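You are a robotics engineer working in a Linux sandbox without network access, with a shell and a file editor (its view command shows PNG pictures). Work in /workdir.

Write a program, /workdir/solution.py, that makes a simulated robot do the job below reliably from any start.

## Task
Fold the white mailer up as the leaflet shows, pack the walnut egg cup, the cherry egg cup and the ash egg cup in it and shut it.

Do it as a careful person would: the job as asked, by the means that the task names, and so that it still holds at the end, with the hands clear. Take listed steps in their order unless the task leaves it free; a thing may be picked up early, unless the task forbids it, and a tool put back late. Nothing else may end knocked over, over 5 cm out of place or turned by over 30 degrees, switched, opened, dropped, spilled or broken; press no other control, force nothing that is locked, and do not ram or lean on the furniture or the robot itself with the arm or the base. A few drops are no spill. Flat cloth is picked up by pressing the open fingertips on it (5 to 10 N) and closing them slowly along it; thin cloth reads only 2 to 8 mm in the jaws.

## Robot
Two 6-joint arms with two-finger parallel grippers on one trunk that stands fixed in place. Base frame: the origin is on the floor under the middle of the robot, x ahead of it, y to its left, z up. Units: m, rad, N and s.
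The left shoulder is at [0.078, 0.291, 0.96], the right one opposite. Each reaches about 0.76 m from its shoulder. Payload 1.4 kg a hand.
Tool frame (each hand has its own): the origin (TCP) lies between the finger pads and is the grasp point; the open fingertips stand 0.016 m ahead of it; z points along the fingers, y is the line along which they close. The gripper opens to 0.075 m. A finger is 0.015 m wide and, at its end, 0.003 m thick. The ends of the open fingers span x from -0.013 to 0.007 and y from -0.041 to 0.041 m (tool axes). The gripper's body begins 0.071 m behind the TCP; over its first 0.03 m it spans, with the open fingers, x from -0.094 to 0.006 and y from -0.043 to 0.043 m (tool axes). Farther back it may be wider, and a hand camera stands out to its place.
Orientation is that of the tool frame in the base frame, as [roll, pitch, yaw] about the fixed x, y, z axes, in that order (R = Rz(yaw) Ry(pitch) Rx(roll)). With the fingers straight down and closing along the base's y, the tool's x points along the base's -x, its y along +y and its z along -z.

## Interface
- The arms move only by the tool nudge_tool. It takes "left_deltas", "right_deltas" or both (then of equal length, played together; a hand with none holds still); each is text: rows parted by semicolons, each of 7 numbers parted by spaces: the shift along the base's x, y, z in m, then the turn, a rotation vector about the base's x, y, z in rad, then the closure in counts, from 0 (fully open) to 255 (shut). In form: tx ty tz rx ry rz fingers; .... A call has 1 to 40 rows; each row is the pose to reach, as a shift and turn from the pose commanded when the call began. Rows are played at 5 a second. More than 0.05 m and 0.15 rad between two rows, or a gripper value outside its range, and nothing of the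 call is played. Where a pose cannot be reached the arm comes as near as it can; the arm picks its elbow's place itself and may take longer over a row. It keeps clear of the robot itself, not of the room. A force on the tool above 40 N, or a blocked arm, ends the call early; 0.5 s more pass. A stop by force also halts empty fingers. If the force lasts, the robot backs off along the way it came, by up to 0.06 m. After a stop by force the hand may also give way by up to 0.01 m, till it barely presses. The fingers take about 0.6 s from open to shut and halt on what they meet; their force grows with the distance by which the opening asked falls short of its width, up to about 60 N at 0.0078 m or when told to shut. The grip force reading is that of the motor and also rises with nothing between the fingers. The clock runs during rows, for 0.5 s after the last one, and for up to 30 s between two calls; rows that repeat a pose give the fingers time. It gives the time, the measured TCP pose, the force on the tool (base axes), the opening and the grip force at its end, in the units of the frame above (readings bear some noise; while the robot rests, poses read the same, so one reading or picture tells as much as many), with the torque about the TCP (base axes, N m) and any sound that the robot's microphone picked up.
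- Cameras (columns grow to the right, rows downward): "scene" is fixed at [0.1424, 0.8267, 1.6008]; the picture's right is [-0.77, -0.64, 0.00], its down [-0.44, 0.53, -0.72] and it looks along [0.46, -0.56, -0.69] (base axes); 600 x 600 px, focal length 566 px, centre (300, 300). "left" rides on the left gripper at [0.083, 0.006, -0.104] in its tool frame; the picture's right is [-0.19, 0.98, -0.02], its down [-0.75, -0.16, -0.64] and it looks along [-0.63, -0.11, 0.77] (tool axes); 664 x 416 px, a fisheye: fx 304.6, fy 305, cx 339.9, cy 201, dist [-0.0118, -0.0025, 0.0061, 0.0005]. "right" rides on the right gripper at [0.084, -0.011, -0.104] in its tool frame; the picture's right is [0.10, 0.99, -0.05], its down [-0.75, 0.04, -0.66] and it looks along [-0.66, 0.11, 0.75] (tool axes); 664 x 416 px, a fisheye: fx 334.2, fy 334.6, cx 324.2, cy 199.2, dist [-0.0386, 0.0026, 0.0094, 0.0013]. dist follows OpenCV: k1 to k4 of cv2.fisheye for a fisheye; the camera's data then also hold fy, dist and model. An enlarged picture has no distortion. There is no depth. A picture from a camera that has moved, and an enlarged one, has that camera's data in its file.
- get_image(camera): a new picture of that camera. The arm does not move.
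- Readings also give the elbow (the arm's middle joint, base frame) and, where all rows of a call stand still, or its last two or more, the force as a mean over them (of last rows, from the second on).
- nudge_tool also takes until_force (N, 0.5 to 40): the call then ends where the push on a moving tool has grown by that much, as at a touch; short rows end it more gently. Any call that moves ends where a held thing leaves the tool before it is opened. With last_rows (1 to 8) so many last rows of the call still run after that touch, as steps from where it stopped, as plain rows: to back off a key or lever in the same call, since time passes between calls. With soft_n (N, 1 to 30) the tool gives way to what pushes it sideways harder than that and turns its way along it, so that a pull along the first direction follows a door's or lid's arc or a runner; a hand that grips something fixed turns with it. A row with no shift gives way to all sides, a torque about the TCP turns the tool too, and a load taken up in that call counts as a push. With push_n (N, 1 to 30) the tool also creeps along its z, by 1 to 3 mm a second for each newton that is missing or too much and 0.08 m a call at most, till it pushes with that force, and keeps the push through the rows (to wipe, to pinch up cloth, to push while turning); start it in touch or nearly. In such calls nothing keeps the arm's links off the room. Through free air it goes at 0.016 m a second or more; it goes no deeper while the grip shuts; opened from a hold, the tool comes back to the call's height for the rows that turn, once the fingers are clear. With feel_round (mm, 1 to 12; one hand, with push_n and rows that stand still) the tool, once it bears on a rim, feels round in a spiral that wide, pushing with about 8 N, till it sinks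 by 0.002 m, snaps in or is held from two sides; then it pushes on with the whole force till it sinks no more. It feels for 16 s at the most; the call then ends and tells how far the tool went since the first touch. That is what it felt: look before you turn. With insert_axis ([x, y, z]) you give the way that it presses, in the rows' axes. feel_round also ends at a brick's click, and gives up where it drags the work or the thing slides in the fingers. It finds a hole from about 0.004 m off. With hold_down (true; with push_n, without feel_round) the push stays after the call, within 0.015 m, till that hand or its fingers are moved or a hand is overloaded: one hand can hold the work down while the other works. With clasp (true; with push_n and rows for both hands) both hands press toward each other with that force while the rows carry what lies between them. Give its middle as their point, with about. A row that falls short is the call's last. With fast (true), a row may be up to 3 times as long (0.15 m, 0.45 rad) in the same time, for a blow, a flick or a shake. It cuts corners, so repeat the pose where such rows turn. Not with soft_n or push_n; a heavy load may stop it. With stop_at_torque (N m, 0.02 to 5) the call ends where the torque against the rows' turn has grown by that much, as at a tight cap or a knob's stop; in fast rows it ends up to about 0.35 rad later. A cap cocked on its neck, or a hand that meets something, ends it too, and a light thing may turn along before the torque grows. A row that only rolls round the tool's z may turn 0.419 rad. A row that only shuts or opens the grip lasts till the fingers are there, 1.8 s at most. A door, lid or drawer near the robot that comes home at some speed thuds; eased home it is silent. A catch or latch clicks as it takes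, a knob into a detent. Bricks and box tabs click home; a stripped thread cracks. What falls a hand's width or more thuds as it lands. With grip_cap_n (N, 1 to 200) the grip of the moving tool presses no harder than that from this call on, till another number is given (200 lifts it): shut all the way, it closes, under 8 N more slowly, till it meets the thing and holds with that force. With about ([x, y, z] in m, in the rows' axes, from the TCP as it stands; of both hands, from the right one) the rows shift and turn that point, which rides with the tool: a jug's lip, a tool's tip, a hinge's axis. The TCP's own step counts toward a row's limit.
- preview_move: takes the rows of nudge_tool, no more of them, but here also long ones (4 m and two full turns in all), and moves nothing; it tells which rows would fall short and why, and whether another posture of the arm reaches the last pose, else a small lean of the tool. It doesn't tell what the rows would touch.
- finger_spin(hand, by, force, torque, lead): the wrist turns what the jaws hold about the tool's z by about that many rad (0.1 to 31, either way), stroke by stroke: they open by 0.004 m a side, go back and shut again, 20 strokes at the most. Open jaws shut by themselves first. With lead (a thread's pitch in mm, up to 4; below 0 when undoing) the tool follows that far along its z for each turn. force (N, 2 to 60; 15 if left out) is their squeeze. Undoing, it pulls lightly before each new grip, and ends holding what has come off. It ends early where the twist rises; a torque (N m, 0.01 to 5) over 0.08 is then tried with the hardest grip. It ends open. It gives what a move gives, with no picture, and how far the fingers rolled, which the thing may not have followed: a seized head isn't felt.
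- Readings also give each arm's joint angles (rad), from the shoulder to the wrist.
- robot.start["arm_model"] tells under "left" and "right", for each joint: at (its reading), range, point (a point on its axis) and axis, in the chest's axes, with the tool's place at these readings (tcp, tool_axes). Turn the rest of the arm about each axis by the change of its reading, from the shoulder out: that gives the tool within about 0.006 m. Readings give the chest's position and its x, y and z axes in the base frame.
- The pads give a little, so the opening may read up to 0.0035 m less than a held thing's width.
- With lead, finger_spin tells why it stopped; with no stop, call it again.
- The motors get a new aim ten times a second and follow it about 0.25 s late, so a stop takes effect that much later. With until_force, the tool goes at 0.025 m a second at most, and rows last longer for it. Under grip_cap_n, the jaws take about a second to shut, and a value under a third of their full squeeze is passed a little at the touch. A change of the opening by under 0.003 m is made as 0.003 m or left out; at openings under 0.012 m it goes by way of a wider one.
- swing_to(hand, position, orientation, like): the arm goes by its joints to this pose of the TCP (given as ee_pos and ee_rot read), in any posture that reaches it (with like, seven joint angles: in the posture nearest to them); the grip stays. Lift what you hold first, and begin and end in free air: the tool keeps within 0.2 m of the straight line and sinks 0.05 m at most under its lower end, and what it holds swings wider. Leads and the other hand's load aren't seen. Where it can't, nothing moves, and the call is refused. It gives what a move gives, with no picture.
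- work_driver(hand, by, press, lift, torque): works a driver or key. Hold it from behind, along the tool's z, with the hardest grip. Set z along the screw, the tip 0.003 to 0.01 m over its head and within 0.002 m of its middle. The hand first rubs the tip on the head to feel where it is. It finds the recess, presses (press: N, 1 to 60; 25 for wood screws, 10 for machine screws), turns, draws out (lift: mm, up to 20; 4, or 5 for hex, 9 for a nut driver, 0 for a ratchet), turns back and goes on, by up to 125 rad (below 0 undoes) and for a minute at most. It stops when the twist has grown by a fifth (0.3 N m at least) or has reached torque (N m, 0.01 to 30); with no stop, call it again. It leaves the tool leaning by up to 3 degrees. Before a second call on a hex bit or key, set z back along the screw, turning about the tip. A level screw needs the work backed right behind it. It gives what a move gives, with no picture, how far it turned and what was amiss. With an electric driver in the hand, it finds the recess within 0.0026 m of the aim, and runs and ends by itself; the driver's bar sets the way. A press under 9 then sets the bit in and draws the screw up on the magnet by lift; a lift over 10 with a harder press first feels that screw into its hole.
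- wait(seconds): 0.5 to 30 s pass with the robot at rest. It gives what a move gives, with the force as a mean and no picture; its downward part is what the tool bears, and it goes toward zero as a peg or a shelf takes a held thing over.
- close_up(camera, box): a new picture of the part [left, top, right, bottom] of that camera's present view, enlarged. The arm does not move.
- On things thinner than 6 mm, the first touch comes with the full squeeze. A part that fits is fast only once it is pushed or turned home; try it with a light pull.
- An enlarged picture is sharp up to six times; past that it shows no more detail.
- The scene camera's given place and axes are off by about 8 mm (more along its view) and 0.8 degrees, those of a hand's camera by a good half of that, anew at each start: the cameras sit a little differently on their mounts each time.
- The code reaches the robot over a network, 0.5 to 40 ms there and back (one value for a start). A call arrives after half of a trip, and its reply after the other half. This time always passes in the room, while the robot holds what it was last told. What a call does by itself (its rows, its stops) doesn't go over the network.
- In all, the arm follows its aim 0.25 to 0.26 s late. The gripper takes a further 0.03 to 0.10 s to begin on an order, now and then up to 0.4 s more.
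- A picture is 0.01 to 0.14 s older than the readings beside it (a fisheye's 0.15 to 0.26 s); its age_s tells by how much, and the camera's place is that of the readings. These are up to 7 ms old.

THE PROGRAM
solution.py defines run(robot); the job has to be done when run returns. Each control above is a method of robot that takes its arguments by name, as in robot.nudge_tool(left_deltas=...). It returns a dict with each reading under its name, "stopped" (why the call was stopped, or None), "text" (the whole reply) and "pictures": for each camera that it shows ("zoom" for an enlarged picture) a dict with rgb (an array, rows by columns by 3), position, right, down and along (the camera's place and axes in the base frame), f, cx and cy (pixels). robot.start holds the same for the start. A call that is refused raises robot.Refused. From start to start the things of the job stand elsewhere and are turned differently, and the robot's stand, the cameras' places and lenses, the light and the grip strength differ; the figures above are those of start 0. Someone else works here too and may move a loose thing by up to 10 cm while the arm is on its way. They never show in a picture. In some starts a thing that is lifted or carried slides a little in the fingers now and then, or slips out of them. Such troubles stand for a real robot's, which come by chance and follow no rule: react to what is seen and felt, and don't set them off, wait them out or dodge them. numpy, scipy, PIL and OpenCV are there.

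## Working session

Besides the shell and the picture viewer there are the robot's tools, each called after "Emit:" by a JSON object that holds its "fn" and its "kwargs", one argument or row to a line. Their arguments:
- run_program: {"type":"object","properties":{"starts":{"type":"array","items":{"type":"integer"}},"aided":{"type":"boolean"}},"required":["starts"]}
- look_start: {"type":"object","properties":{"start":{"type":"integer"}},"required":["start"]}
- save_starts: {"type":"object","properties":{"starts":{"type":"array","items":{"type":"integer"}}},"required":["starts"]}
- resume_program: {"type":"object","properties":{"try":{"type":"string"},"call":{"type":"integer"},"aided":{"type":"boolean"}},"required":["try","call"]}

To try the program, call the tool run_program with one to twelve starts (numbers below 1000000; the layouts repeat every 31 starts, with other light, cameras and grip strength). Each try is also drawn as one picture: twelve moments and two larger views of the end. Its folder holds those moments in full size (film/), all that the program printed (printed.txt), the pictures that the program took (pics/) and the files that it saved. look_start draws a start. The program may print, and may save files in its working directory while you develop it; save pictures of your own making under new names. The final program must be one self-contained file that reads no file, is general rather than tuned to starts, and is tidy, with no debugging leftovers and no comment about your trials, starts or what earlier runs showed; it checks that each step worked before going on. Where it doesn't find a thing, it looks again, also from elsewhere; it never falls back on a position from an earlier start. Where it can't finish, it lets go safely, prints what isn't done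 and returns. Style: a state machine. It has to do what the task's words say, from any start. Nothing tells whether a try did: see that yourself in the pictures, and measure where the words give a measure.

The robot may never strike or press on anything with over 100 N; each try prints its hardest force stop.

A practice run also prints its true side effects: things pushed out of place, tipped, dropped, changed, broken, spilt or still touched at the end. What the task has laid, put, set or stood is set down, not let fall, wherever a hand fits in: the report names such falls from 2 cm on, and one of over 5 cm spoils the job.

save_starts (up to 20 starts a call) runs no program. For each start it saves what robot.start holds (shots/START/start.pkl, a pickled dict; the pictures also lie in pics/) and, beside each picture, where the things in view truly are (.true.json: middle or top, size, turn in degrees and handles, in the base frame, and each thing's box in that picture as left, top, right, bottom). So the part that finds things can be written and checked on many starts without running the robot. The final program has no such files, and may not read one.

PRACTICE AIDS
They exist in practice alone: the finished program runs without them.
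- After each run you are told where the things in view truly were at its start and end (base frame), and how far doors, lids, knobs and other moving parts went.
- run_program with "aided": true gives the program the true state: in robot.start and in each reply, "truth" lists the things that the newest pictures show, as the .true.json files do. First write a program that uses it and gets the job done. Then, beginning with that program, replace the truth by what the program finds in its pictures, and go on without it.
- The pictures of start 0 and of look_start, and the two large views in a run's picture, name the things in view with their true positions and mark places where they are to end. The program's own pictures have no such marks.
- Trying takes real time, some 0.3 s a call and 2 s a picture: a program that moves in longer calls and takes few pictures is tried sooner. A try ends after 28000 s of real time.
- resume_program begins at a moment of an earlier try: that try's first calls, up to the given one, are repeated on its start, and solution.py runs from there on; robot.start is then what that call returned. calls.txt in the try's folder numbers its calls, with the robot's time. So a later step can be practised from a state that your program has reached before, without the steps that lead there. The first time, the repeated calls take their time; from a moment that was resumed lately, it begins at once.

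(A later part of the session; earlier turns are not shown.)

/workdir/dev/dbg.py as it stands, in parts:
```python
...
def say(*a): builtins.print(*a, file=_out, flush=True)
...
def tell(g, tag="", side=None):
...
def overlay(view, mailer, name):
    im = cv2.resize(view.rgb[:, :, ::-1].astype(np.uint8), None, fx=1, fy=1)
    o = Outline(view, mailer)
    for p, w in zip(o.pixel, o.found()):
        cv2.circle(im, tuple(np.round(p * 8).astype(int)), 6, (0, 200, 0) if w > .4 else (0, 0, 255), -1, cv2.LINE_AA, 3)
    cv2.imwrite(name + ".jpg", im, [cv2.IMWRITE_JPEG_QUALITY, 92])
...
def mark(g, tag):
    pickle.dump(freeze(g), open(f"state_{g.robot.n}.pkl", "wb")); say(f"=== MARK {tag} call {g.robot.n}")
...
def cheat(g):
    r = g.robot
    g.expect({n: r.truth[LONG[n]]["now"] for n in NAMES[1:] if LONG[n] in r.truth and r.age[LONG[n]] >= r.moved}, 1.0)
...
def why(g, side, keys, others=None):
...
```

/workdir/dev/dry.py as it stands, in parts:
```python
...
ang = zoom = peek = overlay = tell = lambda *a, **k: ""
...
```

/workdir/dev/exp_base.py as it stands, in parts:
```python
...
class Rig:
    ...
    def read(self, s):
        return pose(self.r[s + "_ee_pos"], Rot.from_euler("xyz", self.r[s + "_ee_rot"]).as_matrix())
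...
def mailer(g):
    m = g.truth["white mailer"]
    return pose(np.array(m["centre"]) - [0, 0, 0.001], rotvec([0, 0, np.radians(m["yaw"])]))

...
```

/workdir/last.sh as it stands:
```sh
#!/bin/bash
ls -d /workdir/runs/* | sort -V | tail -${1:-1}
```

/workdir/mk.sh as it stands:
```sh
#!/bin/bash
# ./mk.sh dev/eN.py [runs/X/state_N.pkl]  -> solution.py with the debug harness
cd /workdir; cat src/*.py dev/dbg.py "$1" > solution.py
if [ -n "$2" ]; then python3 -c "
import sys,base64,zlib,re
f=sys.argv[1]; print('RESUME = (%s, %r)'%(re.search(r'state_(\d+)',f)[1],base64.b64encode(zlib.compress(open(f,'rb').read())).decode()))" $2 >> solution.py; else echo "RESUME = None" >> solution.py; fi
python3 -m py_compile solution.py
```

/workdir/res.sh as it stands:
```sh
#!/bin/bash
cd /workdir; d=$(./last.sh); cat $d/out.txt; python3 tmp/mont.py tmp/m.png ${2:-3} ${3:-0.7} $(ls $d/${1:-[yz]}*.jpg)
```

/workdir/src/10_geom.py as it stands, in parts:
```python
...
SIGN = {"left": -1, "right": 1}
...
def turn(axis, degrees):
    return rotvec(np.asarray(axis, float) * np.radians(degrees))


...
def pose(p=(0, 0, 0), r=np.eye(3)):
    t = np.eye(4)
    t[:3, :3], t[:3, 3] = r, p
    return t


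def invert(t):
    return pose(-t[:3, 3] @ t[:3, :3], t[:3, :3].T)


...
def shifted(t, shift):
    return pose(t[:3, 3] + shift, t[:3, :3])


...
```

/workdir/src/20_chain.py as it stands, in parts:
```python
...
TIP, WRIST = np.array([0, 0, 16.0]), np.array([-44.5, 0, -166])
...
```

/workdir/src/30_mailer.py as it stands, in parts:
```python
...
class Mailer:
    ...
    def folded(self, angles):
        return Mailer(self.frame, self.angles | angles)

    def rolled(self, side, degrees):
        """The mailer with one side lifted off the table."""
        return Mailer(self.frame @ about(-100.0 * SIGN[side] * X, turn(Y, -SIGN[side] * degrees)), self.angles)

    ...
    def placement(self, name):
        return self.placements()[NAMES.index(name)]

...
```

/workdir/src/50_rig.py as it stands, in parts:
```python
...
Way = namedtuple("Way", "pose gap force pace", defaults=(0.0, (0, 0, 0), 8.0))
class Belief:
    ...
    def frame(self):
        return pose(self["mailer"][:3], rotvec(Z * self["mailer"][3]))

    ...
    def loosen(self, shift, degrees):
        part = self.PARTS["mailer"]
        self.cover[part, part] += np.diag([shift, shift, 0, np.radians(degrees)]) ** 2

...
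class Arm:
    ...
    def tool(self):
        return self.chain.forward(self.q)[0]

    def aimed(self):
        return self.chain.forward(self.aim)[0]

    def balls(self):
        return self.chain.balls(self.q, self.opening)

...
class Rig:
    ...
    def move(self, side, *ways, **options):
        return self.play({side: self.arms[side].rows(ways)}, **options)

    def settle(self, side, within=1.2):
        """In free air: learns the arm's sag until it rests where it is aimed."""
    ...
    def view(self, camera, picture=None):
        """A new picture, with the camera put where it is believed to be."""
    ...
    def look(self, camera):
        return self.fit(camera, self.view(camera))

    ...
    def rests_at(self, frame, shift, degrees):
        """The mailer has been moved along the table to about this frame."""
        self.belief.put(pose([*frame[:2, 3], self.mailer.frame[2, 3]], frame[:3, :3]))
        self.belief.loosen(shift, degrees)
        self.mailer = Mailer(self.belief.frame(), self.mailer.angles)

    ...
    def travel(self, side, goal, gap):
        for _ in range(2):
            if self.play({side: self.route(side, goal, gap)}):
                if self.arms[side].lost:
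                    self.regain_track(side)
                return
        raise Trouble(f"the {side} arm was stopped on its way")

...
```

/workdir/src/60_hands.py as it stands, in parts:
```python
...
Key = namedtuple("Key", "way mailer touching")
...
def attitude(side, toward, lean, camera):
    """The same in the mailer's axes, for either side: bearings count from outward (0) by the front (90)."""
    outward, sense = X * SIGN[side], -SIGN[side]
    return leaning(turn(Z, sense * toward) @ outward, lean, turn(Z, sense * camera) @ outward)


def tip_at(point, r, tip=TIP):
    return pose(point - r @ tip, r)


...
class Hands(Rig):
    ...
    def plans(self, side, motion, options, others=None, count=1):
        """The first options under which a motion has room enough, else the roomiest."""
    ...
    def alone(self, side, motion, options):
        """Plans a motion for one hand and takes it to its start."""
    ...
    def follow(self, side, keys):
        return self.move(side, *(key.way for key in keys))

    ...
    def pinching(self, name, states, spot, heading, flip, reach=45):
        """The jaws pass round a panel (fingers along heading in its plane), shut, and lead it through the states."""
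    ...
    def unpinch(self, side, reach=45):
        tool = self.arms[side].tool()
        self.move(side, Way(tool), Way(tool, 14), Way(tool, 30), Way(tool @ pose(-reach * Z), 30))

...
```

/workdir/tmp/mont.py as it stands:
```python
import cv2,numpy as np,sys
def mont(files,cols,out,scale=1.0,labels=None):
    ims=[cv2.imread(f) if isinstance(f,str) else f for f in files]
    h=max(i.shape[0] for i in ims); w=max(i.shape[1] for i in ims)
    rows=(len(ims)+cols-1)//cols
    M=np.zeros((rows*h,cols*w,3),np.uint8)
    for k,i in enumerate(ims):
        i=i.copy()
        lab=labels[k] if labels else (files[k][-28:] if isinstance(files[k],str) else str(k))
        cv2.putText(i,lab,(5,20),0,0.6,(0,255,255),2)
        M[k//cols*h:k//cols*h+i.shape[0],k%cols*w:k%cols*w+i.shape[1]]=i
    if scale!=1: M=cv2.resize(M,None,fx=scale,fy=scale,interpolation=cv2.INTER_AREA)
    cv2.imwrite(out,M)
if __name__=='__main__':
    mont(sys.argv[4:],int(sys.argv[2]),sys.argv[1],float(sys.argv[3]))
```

View /workdir/tmp/m.png

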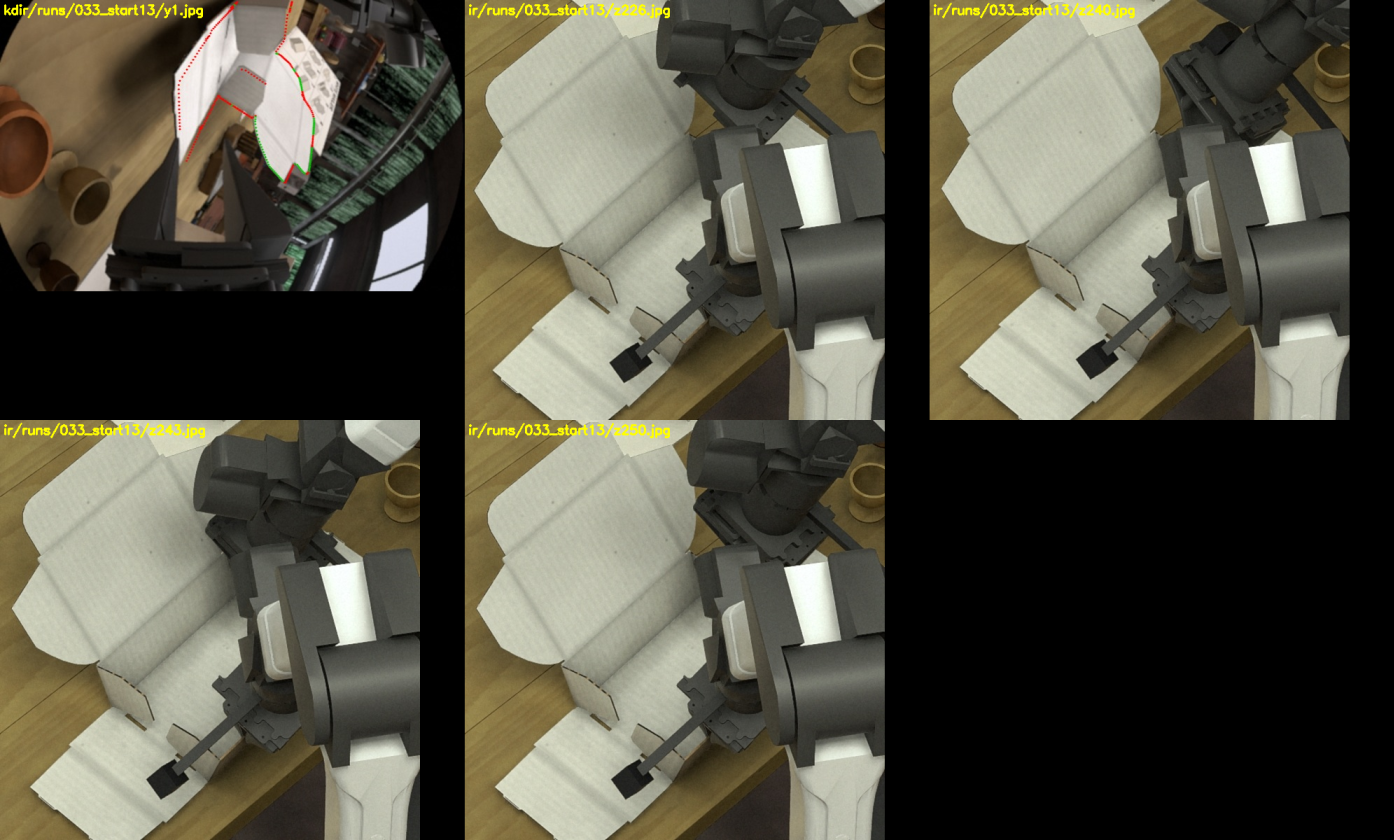

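```bash
cd /workdir && cat > dev/x3.py <<'EOF'
CHEAT = True
def experiment(g):
    side, other = "right", "left"; s = SIGN[side]
    ROLL = 10; g.things = np.vstack([g.things, [[436,-306,765,30],[310,-228,765,30],[390,-217,765,30]]])
    N = [side + " outer", side + " top", side + " inner"]
    def wipe(tilt, first):
        keys = []
        for w, z, lean, gap, a, b in ((235,80,first,0,0,0),(225,24,first,0,0,0),(185,26,first,0,20,0),(176,38,first,0,28,0),(158,60,45,10,45,0),(122,81,30,40,68,4),(88,80,30,40,85,10),(70,74,30,40,90,25),(60,57,30,40,90,45),(66,38,15,28,90,67),(76,26,0,17,90,80),(80,14,0,13,90,85),(86.4,14,0,4,90,90)):
            r = turn(Y, s * lean) @ attitude(side, 90, tilt, 90)
            corner = TIP + [6, -gap / 2 * np.sign(r[0, 1]) * s, 0]
            keys.append(Key(Way(g.mailer.frame @ tip_at([s * w, 0, z], r, corner), gap, pace=5), g.mailer.folded(dict(zip(N, (a, b, b)))), N + [side + " front ear", side + " back ear"]))
        return keys
    say(why(g, side, wipe(20, 55), g.arms[other].balls()))
    p = g.plans(side, wipe, [(20,55), (10,55), (30,55)], g.arms[other].balls())[0]
    g.travel(side, p.q, 0); g.settle(side); g.belief.loosen(3, 2); g.look(side); k = wipe(*p.option)
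    g.follow(side, k[:2])
    m = g.mailer; grip = invert(m.frame) @ g.arms[other].aimed()
    g.move(other, Way(m.rolled(side, ROLL).frame @ grip)); tell(g, "rolled", other)
    g.follow(side, k[2:4]); tell(g, "under " + ang(g, *N), side); overlay(g.view(side), m.rolled(side, ROLL), "y1")
    g.move(other, Way(m.frame @ grip, force=-4 * Z)); tell(g, "down " + ang(g, *N), side)
    for i, kk in enumerate(k[4:]):
        g.move(side, kk.way); tell(g, ang(g, *N, side + " back ear"), side)
        if i in (3, 4, 5, 6): overlay(g.view(side), m, f"y{i}")
    t = g.arms[side].tool(); g.move(side, Way(t, 30), Way(t @ pose(-80 * Z), 30)); tell(g, ang(g, *N, "back", side + " back ear"), side); overlay(g.view(side), m, f"y9")
EOF
./mk.sh dev/x3.py runs/032_start13/state_212.pkl && python3 dev/dry.py
```

```text
things 37, things -12, things -4, things 6, card 40, card 38, card 39, card 57, card 52, card 42, card 34, card 23, card 22
     plan r [(-15, (30, 55))] 0.1s
=== MARK end call 234
```

Emit:
{"fn": "resume_program", "kwargs": {
  "try": "032_start13",
  "call": 212,
  "aided": true
}}

```text
start 13: the program ran to its end; ended at 680 s after 26 calls; force stops 0; side effects: order box front is still touched; picture: runs/034_start13/film.png
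truly, at the start (base frame, m): white mailer middle [0.41, 0.018, 0.746], turned -72.0 degrees; walnut egg cup middle [0.436, -0.306, 0.768], turned -77.0 degrees; white mailer inside top [0.414, 0.019, 0.747], turned -72.0 degrees; cherry egg cup middle [0.31, -0.228, 0.768], turned -109.0 degrees; ash egg cup middle [0.39, -0.217, 0.768], turned -77.0 degrees; white mailer front wall middle [0.329, -0.008, 0.746], turned to 0.0 degrees (shut 90.0, open 0.0); white mailer left front ear middle [0.295, 0.101, 0.746], turned to -0.0 degrees (shut 90.0, open 0.0); white mailer left outer wall middle [0.374, 0.13, 0.746], turned to 0.0 degrees (shut 90.0, open 0.0); white mailer left wall top middle [0.365, 0.158, 0.746], turned to 0.0 degrees (shut 90.0, open 0.0); white mailer right front ear middle [0.365, -0.116, 0.746], turned to -0.0 degrees (shut 90.0, open 0.0); white mailer left inner wall middle [0.356, 0.186, 0.746], turned to 0.0 degrees (shut 90.0, open 0.0); white mailer right inner wall middle [0.464, -0.15, 0.746], turned to 0.0 degrees (shut 90.0, open 0.0); white mailer right wall top middle [0.455, -0.122, 0.746], turned to 0.0 degrees (shut 90.0, open 0.0); white mailer right outer wall middle [0.446, -0.094, 0.746], turned to 0.0 degrees (shut 90.0, open 0.0); white mailer back wall middle [0.491, 0.044, 0.746], turned to -0.0 degrees (shut 90.0, open 0.0); white mailer left back ear middle [0.455, 0.152, 0.746], turned to 0.0 degrees (shut 90.0, open 0.0)
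truly, at the end (base frame, m): white mailer middle [0.39, 0.063, 0.746], turned -91.0 degrees; walnut egg cup middle [0.436, -0.306, 0.768], turned -77.0 degrees; white mailer inside top [0.394, 0.062, 0.747], turned -91.0 degrees; cherry egg cup middle [0.31, -0.228, 0.768], turned -109.0 degrees; ash egg cup middle [0.405, -0.172, 0.766], turned -30.0 degrees; white mailer front wall middle [0.325, 0.063, 0.772], turned to 75.4 degrees (shut 90.0, open 0.0); white mailer left front ear middle [0.351, 0.151, 0.778], turned to 91.6 degrees (shut 90.0, open 0.0); white mailer right inner wall middle [0.389, -0.029, 0.82], turned to 1.6 degrees (shut 90.0, open 0.0); white mailer right wall top middle [0.389, -0.048, 0.798], turned to 61.5 degrees (shut 90.0, open 0.0); white mailer right front ear middle [0.349, -0.021, 0.777], turned to 100.2 degrees (shut 90.0, open 0.0); white mailer right outer wall middle [0.389, -0.039, 0.771], turned to 66.9 degrees (shut 90.0, open 0.0); white mailer left outer wall middle [0.391, 0.18, 0.747], turned to 0.8 degrees (shut 90.0, open 0.0); white mailer right back ear middle [0.434, -0.023, 0.78], turned to 98.3 degrees (shut 90.0, open 0.0); white mailer left back ear middle [0.436, 0.149, 0.78], turned to 93.6 degrees (shut 90.0, open 0.0); white mailer left wall top middle [0.392, 0.21, 0.747], turned to 0.9 degrees (shut 90.0, open 0.0); white mailer back wall middle [0.459, 0.062, 0.771], turned to 66.9 degrees (shut 90.0, open 0.0)
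truly, parts that move: white mailer front wall turns from 90 (shut) to 0 (open) degrees: 0 at the start, 0 to 76.6 on the way, 75.4 at the end; white mailer left front ear turns from 90 (shut) to 0 (open) degrees: -0 at the start, -0 to 91.8 on the way, 91.6 at the end; white mailer left outer wall turns from 90 (shut) to 0 (open) degrees: 0 at the start, 0 to 8.1 on the way, 0.8 at the end; white mailer left wall top turns from 90 (shut) to 0 (open) degrees: 0 at the start, 0 to 0.9 on the way, 0.9 at the end; white mailer right front ear turns from 90 (shut) to 0 (open) degrees: -0 at the start, -0 to 172 on the way, 100.2 at the end; white mailer left inner wall turns from 90 (shut) to 0 (open) degrees: 0 at the start, 0 to 0.5 on the way, 0.5 at the end; white mailer right inner wall turns from 90 (shut) to 0 (open) degrees: 0 at the start, -9.7 to 11.9 on the way, 1.6 at the end; white mailer right wall top turns from 90 (shut) to 0 (open) degrees: 0 at the start, 0 to 116 on the way, 61.5 at the end
```

```bash
cd /workdir && ./res.sh '[yz]' 3 0.7 | cut -c1-200
```

```text
things 37, things -12, things -4, things 6, card 40, card 38, card 39, card 57, card 52, card 42, card 34, card 23, card 22
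     plan r [(-15, (30, 55))] 0.1s
[216] look r 0.67x299 0.3s box=[389  59 746],-91,0 est=[382.2  59.9 741.9],-90.5 
[218] rolled l tip=[-51.6 -66.1  42.2] aim=[-52.6 -66.7  42. ] F=[ 1.  1. -0.] o=2 box=[388  60 763],-92,10  lo=8
[219] under ro=4 rt=2 ri=2 r tip=[178.6   7.6  40.1] aim=[178.5   5.2  39.7] F=[ 1.  1. -2.] o=0 box=[388  60 763],-92,10  ro=4
[223] down ro=19 rt=8 ri=7 r tip=[179.1   7.6  39.8] aim=[178.1   5.   39.8] F=[ 1. -0. -1.] o=0 box=[387  62 747],-91,0  lo=1 ro=19 rt=8 ri=7
[224] ro=34 rt=10 ri=10 rbe=93 r tip=[165.    9.8  59.7] aim=[163.7   5.2  58.6] F=[ 0.  0. -2.] o=10 box=[387  62 747],-91,0  ro=34 rt=10 ri=10
[225] ro=64 rt=7 ri=6 rbe=93 r tip=[142.3   9.7  74.6] aim=[140.8   5.2  73.6] F=[ 1.  0. -1.] o=40 box=[387  62 746],-91,0  ro=64 rt=7 ri=6
[226] ro=89 rt=6 ri=5 rbe=93 r tip=[107.1   8.4  73.8] aim=[106.8   5.2  72.6] F=[ 1. -1.  1.] o=40 box=[387  62 746],-91,0  ro=89
[227] ro=101 rt=8 ri=6 rbe=119 r tip=[89.8  9.6 67.7] aim=[88.8  5.2 66.6] F=[ 2. -1.  1.] o=40 box=[387  62 746],-91,0  rfe=132 rbe=119 ro=101
[229] ro=112 rt=17 ri=12 rbe=140 r tip=[73.9 11.1 57.4] aim=[78.8  5.2 49.6] F=[ 2. -2.  3.] o=40 box=[387  62 746],-91,0  rfe=154 rbe=140 ro=112 rt=17 ri=12
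[231] ro=115 rt=52 ri=11 rbe=150 r tip=[66.  13.8 51.9] aim=[80.3  5.2 37.3] F=[ 2. -4.  5.] o=28 box=[387  62 746],-91,0  rfe=162 rbe=150 ro=115 rt=52
[233] ro=117 rt=67 ri=8 rbe=161 r tip=[61.2 14.9 50.9] aim=[84.5  5.2 29. ] F=[ 0. -3.  6.] o=17 box=[388  62 746],-91,0  back=71 rfe=164 rbe=161 ro=117 rt=67 ri=8
[235] ro=118 rt=81 ri=6 rbe=164 r tip=[61.7 15.9 47.2] aim=[86.5  5.2 17. ] F=[ 0. -4. 10.] o=14 box=[388  62 746],-91,0  back=68 rfe=172 rbe=164 rt=81 ri=6
[236] ro=119 rt=116 ri=-10 rbe=171 r tip=[64.4 19.4 47.8] aim=[88.4  5.2 17. ] F=[-0. -3. 10.] o=6 box=[391  63 747],-91,0  front=74 rbe=171 ro=119 rt=116 ri=-10
[237] ro=67 rt=62 ri=2 back=67 rbe=98 r tip=[ 66.4 -23.  114.7] aim=[ 69.8 -25.1 114. ] F=[-2.  2.  0.] o=30 box=[390  63 746],-91,0  rfe=100 rbe=98 ro=67 rt=62 ri=2
=== MARK end call 238
```

View /workdir/tmp/m.png

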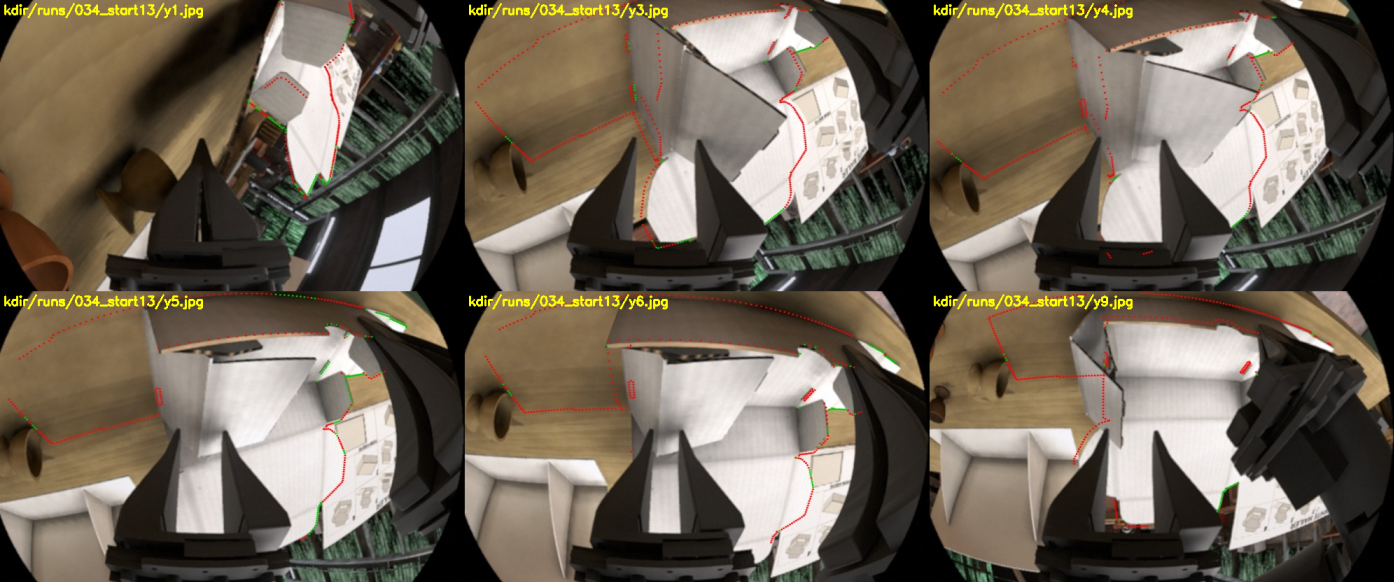

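```bash
cd /workdir && python3 - <<'EOF'
s=open('dev/x3.py').read()
s=s.replace('''m = g.mailer; grip = invert(m.frame) @ g.arms[other].aimed()''','''m = g.mailer; grip = invert(m.frame) @ g.arms[other].aimed(); up = m.folded({"front": 90}).placement("front") @ invert(m.placement("front")) @ g.arms[other].aimed()''')
s=s.replace('''g.move(other, Way(m.frame @ grip, force=-4 * Z))''','''g.move(other, Way(m.frame @ grip), Way(up, force=-4 * Z))''')
s=s.replace('''tell(g, ang(g, *N, side + " back ear"), side)''','''tell(g, "", side)''')
s=s.replace('overlay(g.view(side), m, f"y{i}")','snap(g, side, f"y{i}")').replace('overlay(g.view(side), m, f"y9")','snap(g, side, "y9")').replace('; overlay(g.view(side), m.rolled(side, ROLL), "y1")','').replace("(3, 4, 5, 6)","(3, 4, 5, 6, 8)")
open('dev/x3.py','w').write(s)
EOF
cat >> dev/dbg.py <<'EOF'
def snap(g, side, name): cv2.imwrite(name + ".jpg", np.asarray(g.robot.get_image(camera=side)["pictures"][side]["rgb"])[:, :, ::-1])
EOF
./mk.sh dev/x3.py runs/032_start13/state_212.pkl && python3 dev/dry.py
```

```text
things 37, things -12, things -4, things 6, card 40, card 38, card 39, card 57, card 52, card 42, card 34, card 23, card 22
     plan r [(-15, (30, 55))] 0.1s
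=== MARK end call 234
```

Emit:
{"fn": "resume_program", "kwargs": {
  "try": "032_start13",
  "call": 212,
  "aided": true
}}

```text
start 13: the program ran to its end; ended at 680 s after 22 calls; force stops 0; side effects: order box front is still touched; picture: runs/035_start13/film.png
truly, at the start (base frame, m): white mailer middle [0.41, 0.018, 0.746], turned -72.0 degrees; walnut egg cup middle [0.436, -0.306, 0.768], turned -77.0 degrees; white mailer inside top [0.414, 0.019, 0.747], turned -72.0 degrees; cherry egg cup middle [0.31, -0.228, 0.768], turned -109.0 degrees; ash egg cup middle [0.39, -0.217, 0.768], turned -77.0 degrees; white mailer front wall middle [0.329, -0.008, 0.746], turned to 0.0 degrees (shut 90.0, open 0.0); white mailer left front ear middle [0.295, 0.101, 0.746], turned to -0.0 degrees (shut 90.0, open 0.0); white mailer left outer wall middle [0.374, 0.13, 0.746], turned to 0.0 degrees (shut 90.0, open 0.0); white mailer left wall top middle [0.365, 0.158, 0.746], turned to 0.0 degrees (shut 90.0, open 0.0); white mailer right front ear middle [0.365, -0.116, 0.746], turned to -0.0 degrees (shut 90.0, open 0.0); white mailer left inner wall middle [0.356, 0.186, 0.746], turned to 0.0 degrees (shut 90.0, open 0.0); white mailer right inner wall middle [0.464, -0.15, 0.746], turned to 0.0 degrees (shut 90.0, open 0.0); white mailer right wall top middle [0.455, -0.122, 0.746], turned to 0.0 degrees (shut 90.0, open 0.0); white mailer right outer wall middle [0.446, -0.094, 0.746], turned to 0.0 degrees (shut 90.0, open 0.0); white mailer back wall middle [0.491, 0.044, 0.746], turned to -0.0 degrees (shut 90.0, open 0.0); white mailer left back ear middle [0.455, 0.152, 0.746], turned to 0.0 degrees (shut 90.0, open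 0.0)
truly, at the end (base frame, m): white mailer middle [0.392, 0.063, 0.746], turned -90.0 degrees; walnut egg cup middle [0.436, -0.306, 0.768], turned -77.0 degrees; white mailer inside top [0.396, 0.063, 0.747], turned -90.0 degrees; cherry egg cup middle [0.31, -0.228, 0.768], turned -109.0 degrees; ash egg cup middle [0.389, -0.225, 0.768], turned -92.0 degrees; white mailer front wall middle [0.334, 0.063, 0.773], turned to 90.0 degrees (shut 90.0, open 0.0); white mailer left front ear middle [0.36, 0.151, 0.772], turned to 91.6 degrees (shut 90.0, open 0.0); white mailer right inner wall middle [0.392, -0.049, 0.815], turned to 57.0 degrees (shut 90.0, open 0.0); white mailer left outer wall middle [0.393, 0.181, 0.747], turned to 0.9 degrees (shut 90.0, open 0.0); white mailer right wall top middle [0.392, -0.063, 0.791], turned to 14.9 degrees (shut 90.0, open 0.0); white mailer right front ear middle [0.359, -0.025, 0.772], turned to 91.5 degrees (shut 90.0, open 0.0); white mailer left back ear middle [0.435, 0.149, 0.779], turned to 93.6 degrees (shut 90.0, open 0.0); white mailer right outer wall middle [0.392, -0.045, 0.768], turned to 51.3 degrees (shut 90.0, open 0.0); white mailer left wall top middle [0.393, 0.21, 0.747], turned to 1.2 degrees (shut 90.0, open 0.0); white mailer right back ear middle [0.434, -0.026, 0.779], turned to 89.6 degrees (shut 90.0, open 0.0); white mailer back wall middle [0.459, 0.062, 0.772], turned to 71.7 degrees (shut 90.0, open 0.0)
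truly, parts that move: white mailer front wall turns from 90 (shut) to 0 (open) degrees: 0 at the start, 0 to 90 on the way, 90 at the end; white mailer left front ear turns from 90 (shut) to 0 (open) degrees: -0 at the start, -0 to 91.8 on the way, 91.6 at the end; white mailer left outer wall turns from 90 (shut) to 0 (open) degrees: 0 at the start, 0 to 8.1 on the way, 0.9 at the end; white mailer left wall top turns from 90 (shut) to 0 (open) degrees: 0 at the start, 0 to 1.2 on the way, 1.2 at the end; white mailer right front ear turns from 90 (shut) to 0 (open) degrees: -0 at the start, -0 to 111.4 on the way, 91.5 at the end; white mailer left inner wall turns from 90 (shut) to 0 (open) degrees: 0 at the start, 0 to 0.6 on the way, 0.6 at the end; white mailer right inner wall turns from 90 (shut) to 0 (open) degrees: 0 at the start, 0 to 103.4 on the way, 57 at the end; white mailer right wall top turns from 90 (shut) to 0 (open) degrees: 0 at the start, 0 to 36.2 on the way, 14.9 at the end
```

```bash
cd /workdir && ./res.sh '[yz]' 3 0.6 | cut -c1-200
```

```text
things 37, things -12, things -4, things 6, card 40, card 38, card 39, card 57, card 52, card 42, card 34, card 23, card 22
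     plan r [(-15, (30, 55))] 0.1s
[214] look r 0.68x300 0.3s box=[389  59 746],-91,0 est=[382.4  59.6 741.8],-90.5 
[216] rolled l tip=[-52.6 -67.2  42.5] aim=[-52.9 -67.   42. ] F=[1. 1. 1.] o=2 box=[388  61 763],-91,10  lo=8
[217] under ro=3 rt=1 ri=1 r tip=[180.    4.8  39. ] aim=[178.5   5.2  39.7] F=[-1.  1. -2.] o=0 box=[388  61 763],-91,10  ro=3
[218] down ro=20 rt=8 ri=7 r tip=[180.    4.4  38.4] aim=[178.5   5.2  39.7] F=[ 1.  0. -0.] o=0 box=[389  57 747],-91,0  front=90 lo=1 ro=20 rt=8 ri=7
[219]  r tip=[166.6   6.3  56.8] aim=[163.7   5.2  58.6] F=[ 2. -0. -1.] o=10 box=[389  57 747],-91,0  ro=34 rt=10 ri=10
[220]  r tip=[143.5   6.7  73. ] aim=[140.8   5.2  73.6] F=[-0.  2. -1.] o=40 box=[389  58 746],-91,0  ro=66 rt=6 ri=6
[221]  r tip=[109.    6.2  72.1] aim=[106.8   5.2  72.6] F=[ 2. -1. -0.] o=40 box=[389  58 746],-91,0  ro=90
[222]  r tip=[94.2  6.9 65.4] aim=[88.8  5.2 66.6] F=[ 3. -0.  1.] o=40 box=[390  59 746],-91,0  rbe=96 rt=36 ri=13
[224]  r tip=[82.5 11.  55.6] aim=[78.8  5.2 49.6] F=[ 5. -3.  5.] o=40 box=[392  62 746],-90,0  rfe=105 rbe=94 rt=22 ri=66
[226]  r tip=[75.5 14.5 56.6] aim=[80.3  5.2 37.3] F=[ 6. -6. 10.] o=28 box=[392  62 746],-90,0  rfe=111 rt=15 ri=82
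[228]  r tip=[76.6 14.8 58.2] aim=[84.5  5.2 29. ] F=[ 3. -4. 13.] o=21 box=[392  62 746],-90,0  rfe=94 rbe=90 rt=5 ri=98
[230]  r tip=[78.6 16.3 57.6] aim=[86.5  5.2 17. ] F=[ 4. -9. 20.] o=18 box=[392  63 746],-90,0  back=71 ri=101
[231]  r tip=[80.7 16.5 57.5] aim=[88.4  5.2 17. ] F=[ 5. -7. 19.] o=15 box=[392  63 746],-90,0  rt=3 ri=103
[233] ro=51 rt=15 ri=57 back=72 rbe=90 r tip=[ 83.9 -28.6 120.9] aim=[ 82.1 -27.6 124.3] F=[ 0. -1. -1.] o=30 box=[392  63 746],-90,0  rfe=92 ro=51 rt=15 ri=57
=== MARK end call 234
```

View /workdir/tmp/m.png

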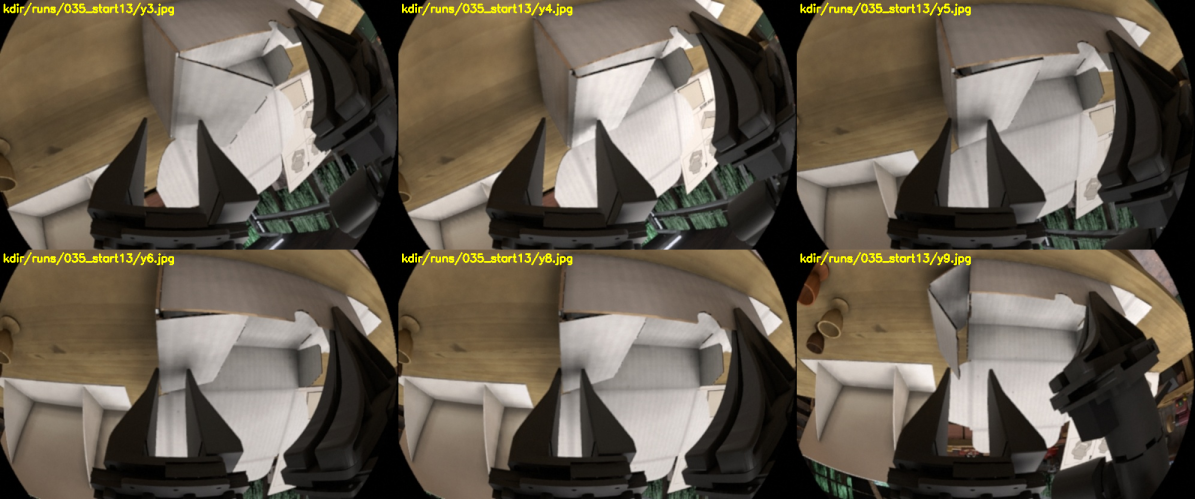

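```bash
cd /workdir
cat > dev/x3.py <<'EOF'
CHEAT = True
def experiment(g):
    side, other = "right", "left"; s = SIGN[side]
    ROLL = 12; g.things = np.vstack([g.things, [[436,-306,765,30],[310,-228,765,30],[390,-217,765,30]]])
    N = [side + " outer", side + " top", side + " inner"]
    m = g.mailer; up = m.folded({"front": 90}).placement("front") @ invert(m.placement("front")) @ g.arms[other].aimed()
    g.move(other, Way(up), Way(shifted(up, Z * 4)), Way(shifted(up, Z * 4 + Y * 45)), Way(shifted(up, Y * 45))); g.robot.wait(seconds=10); g.unpinch(other); g.rests_at(shifted(m.frame, 45 * Y), 4, 3)
    say(ang(g, "front", "back")); cheat(g); g.look(other)
    ear = other + " back ear"
    def mo2(h): return g.pinching(ear, [g.mailer, g.mailer.folded({"back": 90, ear: 90}), g.mailer.folded({"back": 90, ear: 90}).rolled(side, ROLL)], (-s * 122, 93), -90 + s * h, -s)
    for h in (25, 35, 45): say(h, why(g, other, mo2(h)))
    o2 = g.alone(other, mo2, [(35,), (45,), (25,)]); g.belief.loosen(2, 1); g.look(other); k2 = mo2(*o2)
    g.follow(other, k2[:-1]); g.move(other, k2[-2].way._replace(force=-8 * Z)); tell(g, ang(g, "front", "back", "lid"), other); cheat(g)
    def wipe(tilt, first):
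        keys = []
        for w, z, lean, gap, a, b in ((235,80,first,0,0,0),(222,32,first,0,0,0),(183,34,first,0,20,0),(174,42,first,0,28,0),(158,60,45,10,45,0),(124,86,30,48,68,4),(88,88,30,48,85,10),(66,80,30,48,90,25),(53,57,30,48,90,45),(62,34,15,33,90,67),(76,22,0,17,90,80),(80,14,0,13,90,85),(86.4,14,0,4,90,90)):
            r = turn(Y, s * lean) @ attitude(side, 90, tilt, 90)
            corner = TIP + [6, -gap / 2 * np.sign(r[0, 1]) * s, 0]
            keys.append(Key(Way(g.mailer.frame @ tip_at([s * w, -5, z], r, corner), gap, pace=5), g.mailer.folded(dict(zip(N, (a, b, b)))), N + [side + " front ear", side + " back ear"]))
        return keys
    say(why(g, side, wipe(20, 55), g.arms[other].balls()))
    p = g.plans(side, wipe, [(20,55), (10,55), (30,55)], g.arms[other].balls())[0]
    g.travel(side, p.q, 0); g.settle(side); g.belief.loosen(3, 2); g.look(side); k = wipe(*p.option)
    g.follow(side, k[:2])
    g.move(other, k2[-1].way); tell(g, "rolled", other)
    g.follow(side, k[2:4]); tell(g, "under " + ang(g, *N), side)
    g.move(other, k2[-2].way, k2[-2].way._replace(force=-8 * Z)); tell(g, "down " + ang(g, *N), side); mark(g, "scooped")
    for i, kk in enumerate(k[4:]):
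        g.move(side, kk.way); tell(g, "", side)
        if i in (3, 4, 5, 6, 8): snap(g, side, f"y{i}")
    t = g.arms[side].tool(); g.move(side, Way(t, 30), Way(t @ pose(-80 * Z), 30)); tell(g, ang(g, *N, "front", "back", side + " back ear"), side); snap(g, side, "y9")
EOF
./mk.sh dev/x3.py runs/032_start13/state_212.pkl && python3 dev/dry.py
```

```text
25 card 40, card 8, card 9, card 10, card 10, card 10
35 card 53, card 25, card 26, card 27, card 18, card 18
45 card 46, card 28, card 28, card 29, card 12, card 12
     plan l [(18, (35,))] 0.0s
things 50, things 1, things 14, things 25, card 40, card 43, card 45, card 59, card 50, card 38, card 30, card 23, card 22
     plan r [(-1, (30, 55))] 0.1s
=== MARK scooped call 226
=== MARK end call 242
```

Emit:
{"fn": "resume_program", "kwargs": {
  "try": "032_start13",
  "call": 212,
  "aided": true
}}

```text
start 13: the program ran to its end; ended at 707 s after 45 calls; force stops 0; side effects: order box left back ear is still touched; picture: runs/036_start13/film.png
truly, at the start (base frame, m): white mailer middle [0.41, 0.018, 0.746], turned -72.0 degrees; walnut egg cup middle [0.436, -0.306, 0.768], turned -77.0 degrees; white mailer inside top [0.414, 0.019, 0.747], turned -72.0 degrees; cherry egg cup middle [0.31, -0.228, 0.768], turned -109.0 degrees; ash egg cup middle [0.39, -0.217, 0.768], turned -77.0 degrees; white mailer front wall middle [0.329, -0.008, 0.746], turned to 0.0 degrees (shut 90.0, open 0.0); white mailer left front ear middle [0.295, 0.101, 0.746], turned to -0.0 degrees (shut 90.0, open 0.0); white mailer left outer wall middle [0.374, 0.13, 0.746], turned to 0.0 degrees (shut 90.0, open 0.0); white mailer left wall top middle [0.365, 0.158, 0.746], turned to 0.0 degrees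 (shut 90.0, open 0.0); white mailer right front ear middle [0.365, -0.116, 0.746], turned to -0.0 degrees (shut 90.0, open 0.0); white mailer left inner wall middle [0.356, 0.186, 0.746], turned to 0.0 degrees (shut 90.0, open 0.0); white mailer right inner wall middle [0.464, -0.15, 0.746], turned to 0.0 degrees (shut 90.0, open 0.0); white mailer right wall top middle [0.455, -0.122, 0.746], turned to 0.0 degrees (shut 90.0, open 0.0); white mailer right outer wall middle [0.446, -0.094, 0.746], turned to 0.0 degrees (shut 90.0, open 0.0); white mailer back wall middle [0.491, 0.044, 0.746], turned to -0.0 degrees (shut 90.0, open 0.0); white mailer left back ear middle [0.455, 0.152, 0.746], turned to 0.0 degrees (shut 90.0, open 0.0)
truly, at the end (base frame, m): white mailer middle [0.39, 0.108, 0.746], turned -93.0 degrees; walnut egg cup middle [0.436, -0.306, 0.768], turned -77.0 degrees; white mailer inside top [0.394, 0.107, 0.747], turned -93.0 degrees; cherry egg cup middle [0.31, -0.228, 0.768], turned -109.0 degrees; ash egg cup middle [0.39, -0.217, 0.768], turned -77.0 degrees; white mailer left back ear middle [0.427, 0.193, 0.772], turned to 92.6 degrees (shut 90.0, open 0.0); white mailer left front ear middle [0.361, 0.197, 0.773], turned to 91.5 degrees (shut 90.0, open 0.0); white mailer left outer wall middle [0.396, 0.225, 0.747], turned to 0.7 degrees (shut 90.0, open 0.0); white mailer right inner wall middle [0.385, 0.008, 0.806], turned to 45.3 degrees (shut 90.0, open 0.0); white mailer left wall top middle [0.398, 0.255, 0.747], turned to 1.3 degrees (shut 90.0, open 0.0); white mailer right wall top middle [0.384, -0.016, 0.791], turned to 55.5 degrees (shut 90.0, open 0.0); white mailer right front ear middle [0.352, 0.021, 0.773], turned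 to 89.4 degrees (shut 90.0, open 0.0); white mailer left lid wing middle [0.476, 0.206, 0.856], turned to -4.6 degrees (shut 90.0, open 0.0); white mailer right outer wall middle [0.385, 0.0, 0.768], turned to 51.4 degrees (shut 90.0, open 0.0); white mailer back wall middle [0.449, 0.105, 0.774], turned to 90.4 degrees (shut 90.0, open 0.0); white mailer left inner wall middle [0.399, 0.284, 0.749], turned to 1.1 degrees (shut 90.0, open 0.0)
truly, parts that move: white mailer front wall turns from 90 (shut) to 0 (open) degrees: 0 at the start, 0 to 88.5 on the way, 87.6 at the end; white mailer left front ear turns from 90 (shut) to 0 (open) degrees: -0 at the start, -0 to 91.8 on the way, 91.5 at the end; white mailer left outer wall turns from 90 (shut) to 0 (open) degrees: 0 at the start, 0 to 9.8 on the way, 0.7 at the end; white mailer left wall top turns from 90 (shut) to 0 (open) degrees: 0 at the start, 0 to 1.3 on the way, 1.3 at the end; white mailer right front ear turns from 90 (shut) to 0 (open) degrees: -0 at the start, -0 to 91.6 on the way, 89.4 at the end; white mailer left inner wall turns from 90 (shut) to 0 (open) degrees: 0 at the start, 0 to 1.1 on the way, 1.1 at the end; white mailer right inner wall turns from 90 (shut) to 0 (open) degrees: 0 at the start, 0 to 89.3 on the way, 45.3 at the end; white mailer right wall top turns from 90 (shut) to 0 (open) degrees: 0 at the start, 0 to 103.1 on the way, 55.5 at the end
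```

```bash
cd /workdir && ./res.sh '[yz]' 3 0.6 | cut -c1-200
```

```text
front=88 back=?
[219] look l 0.85x218 0.0s box=[391 102 746],-91,0 est=[384.3 103.8 741.7],-90.7  front=88/88
25 card 41, card 9, card 10, card 10, card 11, card 11
35 card 57, card 26, card 26, card 27, card 16, card 16
45 card 51, card 28, card 29, card 29, card 13, card 13
     plan l [(16, (35,))] 0.0s
[224] look l 0.88x258 0.1s box=[391 102 746],-91,0 est=[386.1 104.7 742.1],-90.6  rbe=?/94
[229] front=88 back=90 lid=? l tip=[-88.3  22.5  35. ] aim=[-88.4  25.   35.1] F=[-0.  1.  5.] o=1 box=[391 102 746],-91,0  back=90 lbe=90
things 50, things 1, things 14, things 26, card 40, card 43, card 45, card 39, card 28, card 19, card 20, card 17, card 17
     plan r [(0, (30, 55))] 0.1s
[231] look r 0.70x306 0.2s box=[391 102 746],-91,0 est=[384.4 103.7 742.2],-89.5  back=90/90 lbe=90/89
[233] rolled l tip=[-97.5  27.5  37.6] aim=[-96.5  28.5  36.6] F=[0. 0. 0.] o=1 box=[392 104 766],-90,11  lo=10
[234] under ro=3 rt=1 ri=1 r tip=[178.1   0.2  43.6] aim=[176.5   0.2  43.7] F=[ 1.  0. -0.] o=0 box=[392 104 766],-90,11  ro=3
[235] down ro=20 rt=8 ri=7 r tip=[178.1   0.2  43.6] aim=[176.5   0.2  43.7] F=[ 0. -0. -0.] o=0 box=[392 101 749],-91,2  back=92 lo=1 ro=20 rt=8 ri=7
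=== MARK scooped call 235
[236]  r tip=[166.5   0.7  57.3] aim=[163.7   0.2  58.6] F=[ 1.  1. -1.] o=10 box=[392 101 747],-91,0  back=90 ro=34 rt=11 ri=10
[237]  r tip=[150.8  -1.5  72.9] aim=[146.3   0.2  76.6] F=[ 1.  0. -1.] o=48 box=[391 102 747],-92,0  ro=63 rt=6 ri=6
[238]  r tip=[113.1  -0.2  76.9] aim=[110.3   0.2  78.6] F=[ 1. -1.  0.] o=48 box=[391 103 747],-92,0  ro=89
[239]  r tip=[93.5  0.  68.8] aim=[88.3  0.2 70.6] F=[ 2. -1.  2.] o=48 box=[391 103 747],-92,0  rt=34 ri=13
[241]  r tip=[76.1  2.5 50.5] aim=[75.3  0.2 47.6] F=[ 1. -1.  2.] o=48 box=[391 103 747],-92,0  rt=77 ri=11
[243]  r tip=[75.7  5.  40.8] aim=[78.7  0.2 32.6] F=[ 2. -1.  1.] o=33 box=[390 104 746],-92,0  rt=103 ri=15
[245]  r tip=[80.5  4.8 33.9] aim=[84.5  0.2 25. ] F=[ 1. -0.  1.] o=17 box=[390 106 746],-93,0  lbe=92 ri=56
   !! 247 stopped in row 2 (right hand): the held thing left the tool; the commanded pose is now the measured one
[247]  r tip=[81.8  6.  34.7] aim=[81.8  6.  34.7] F=[ 1. -1.  1.] o=11 box=[392 107 747],-93,0  rt=83 ri=86
[248]  r tip=[81.4  5.9 32.8] aim=[88.4  0.2 17. ] F=[ 2. -2. 10.] o=10 box=[391 108 746],-92,0  rt=80 ri=89
[256] ro=51 rt=56 ri=45 front=? back=90 rbe=? r tip=[ 84.4 -36.   96.5] aim=[ 82.9 -35.4 101.4] F=[1. 1. 0.] o=30 box=[390 108 746],-93,0  rfe=89 ro=51 rt=56 ri=45
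=== MARK end call 257
```

View /workdir/tmp/m.png

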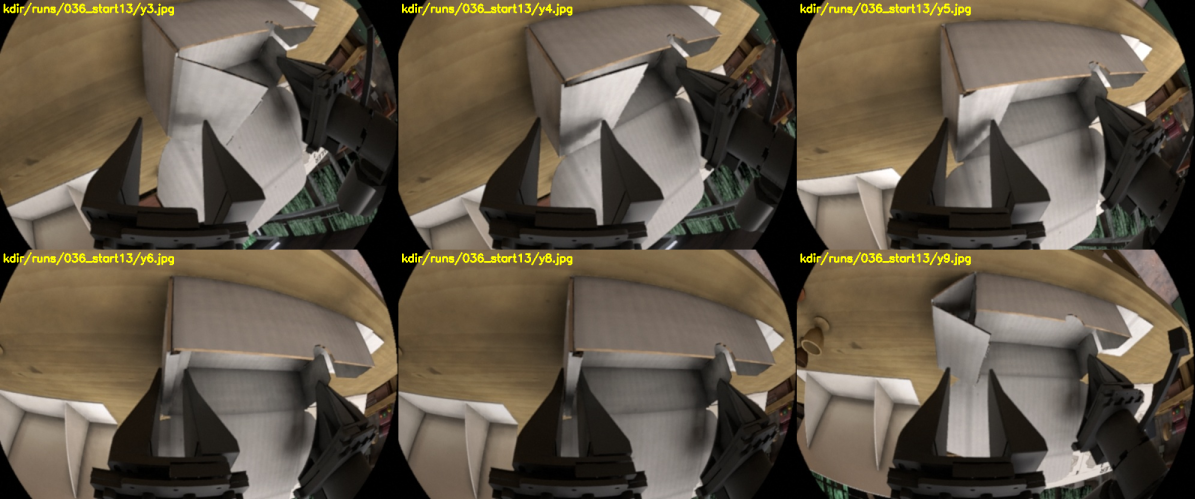

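```bash
cd /workdir && cat > dev/x4.py <<'EOF'
CHEAT = True
def experiment(g):
    side, other = "right", "left"; s = SIGN[side]; a = g.arms[side]
    N = [side + " outer", side + " top", side + " inner"]
    def W(w, z, lean, gap, f=(0,0), tilt=20):
        r = turn(Y, s * lean) @ attitude(side, 90, tilt, 90)
        corner = TIP + [6, -gap / 2 * np.sign(r[0, 1]) * s, 0]
        return Way(g.mailer.frame @ tip_at([s * w, -5, z], r, corner), gap, g.mailer.frame[:3, :3] @ [s * f[0], 0, f[1]], 5)
    g.move(side, W(158,60,45,10), W(128,90,30,48), W(88,96,30,48,(-.5,0))); tell(g, "", side)
    for k in ((60,83,30,52,(-1,-1)),(48,57,30,54,(0,-1.5)),(59,29,15,36,(0,-1.5)),(70,18,0,23,(0,-2)),(73,14,0,20,(0,-2))):
        g.move(side, W(*k)); tell(g, "", side)
    snap(g, side, "y1")
    t = a.tool(); g.move(side, Way(t, 20)); tell(g, "eased", side)
    g.move(side, Way(t, 0)); tell(g, "shut", side); snap(g, side, "y2")
    g.move(side, Way(t, 0, 2 * Z)); tell(g, "lift", side)
    g.move(side, Way(t, 0, -4 * Z)); tell(g, "press", side)
    t = g.arms[side].tool(); g.move(side, Way(t, 0), Way(t, 22)); tell(g, "open", side); snap(g, side, "y9"); mark(g, "x")
EOF
./mk.sh dev/x4.py runs/036_start13/state_235.pkl && python3 dev/dry.py
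```

```text
=== MARK x call 249
=== MARK end call 249
```

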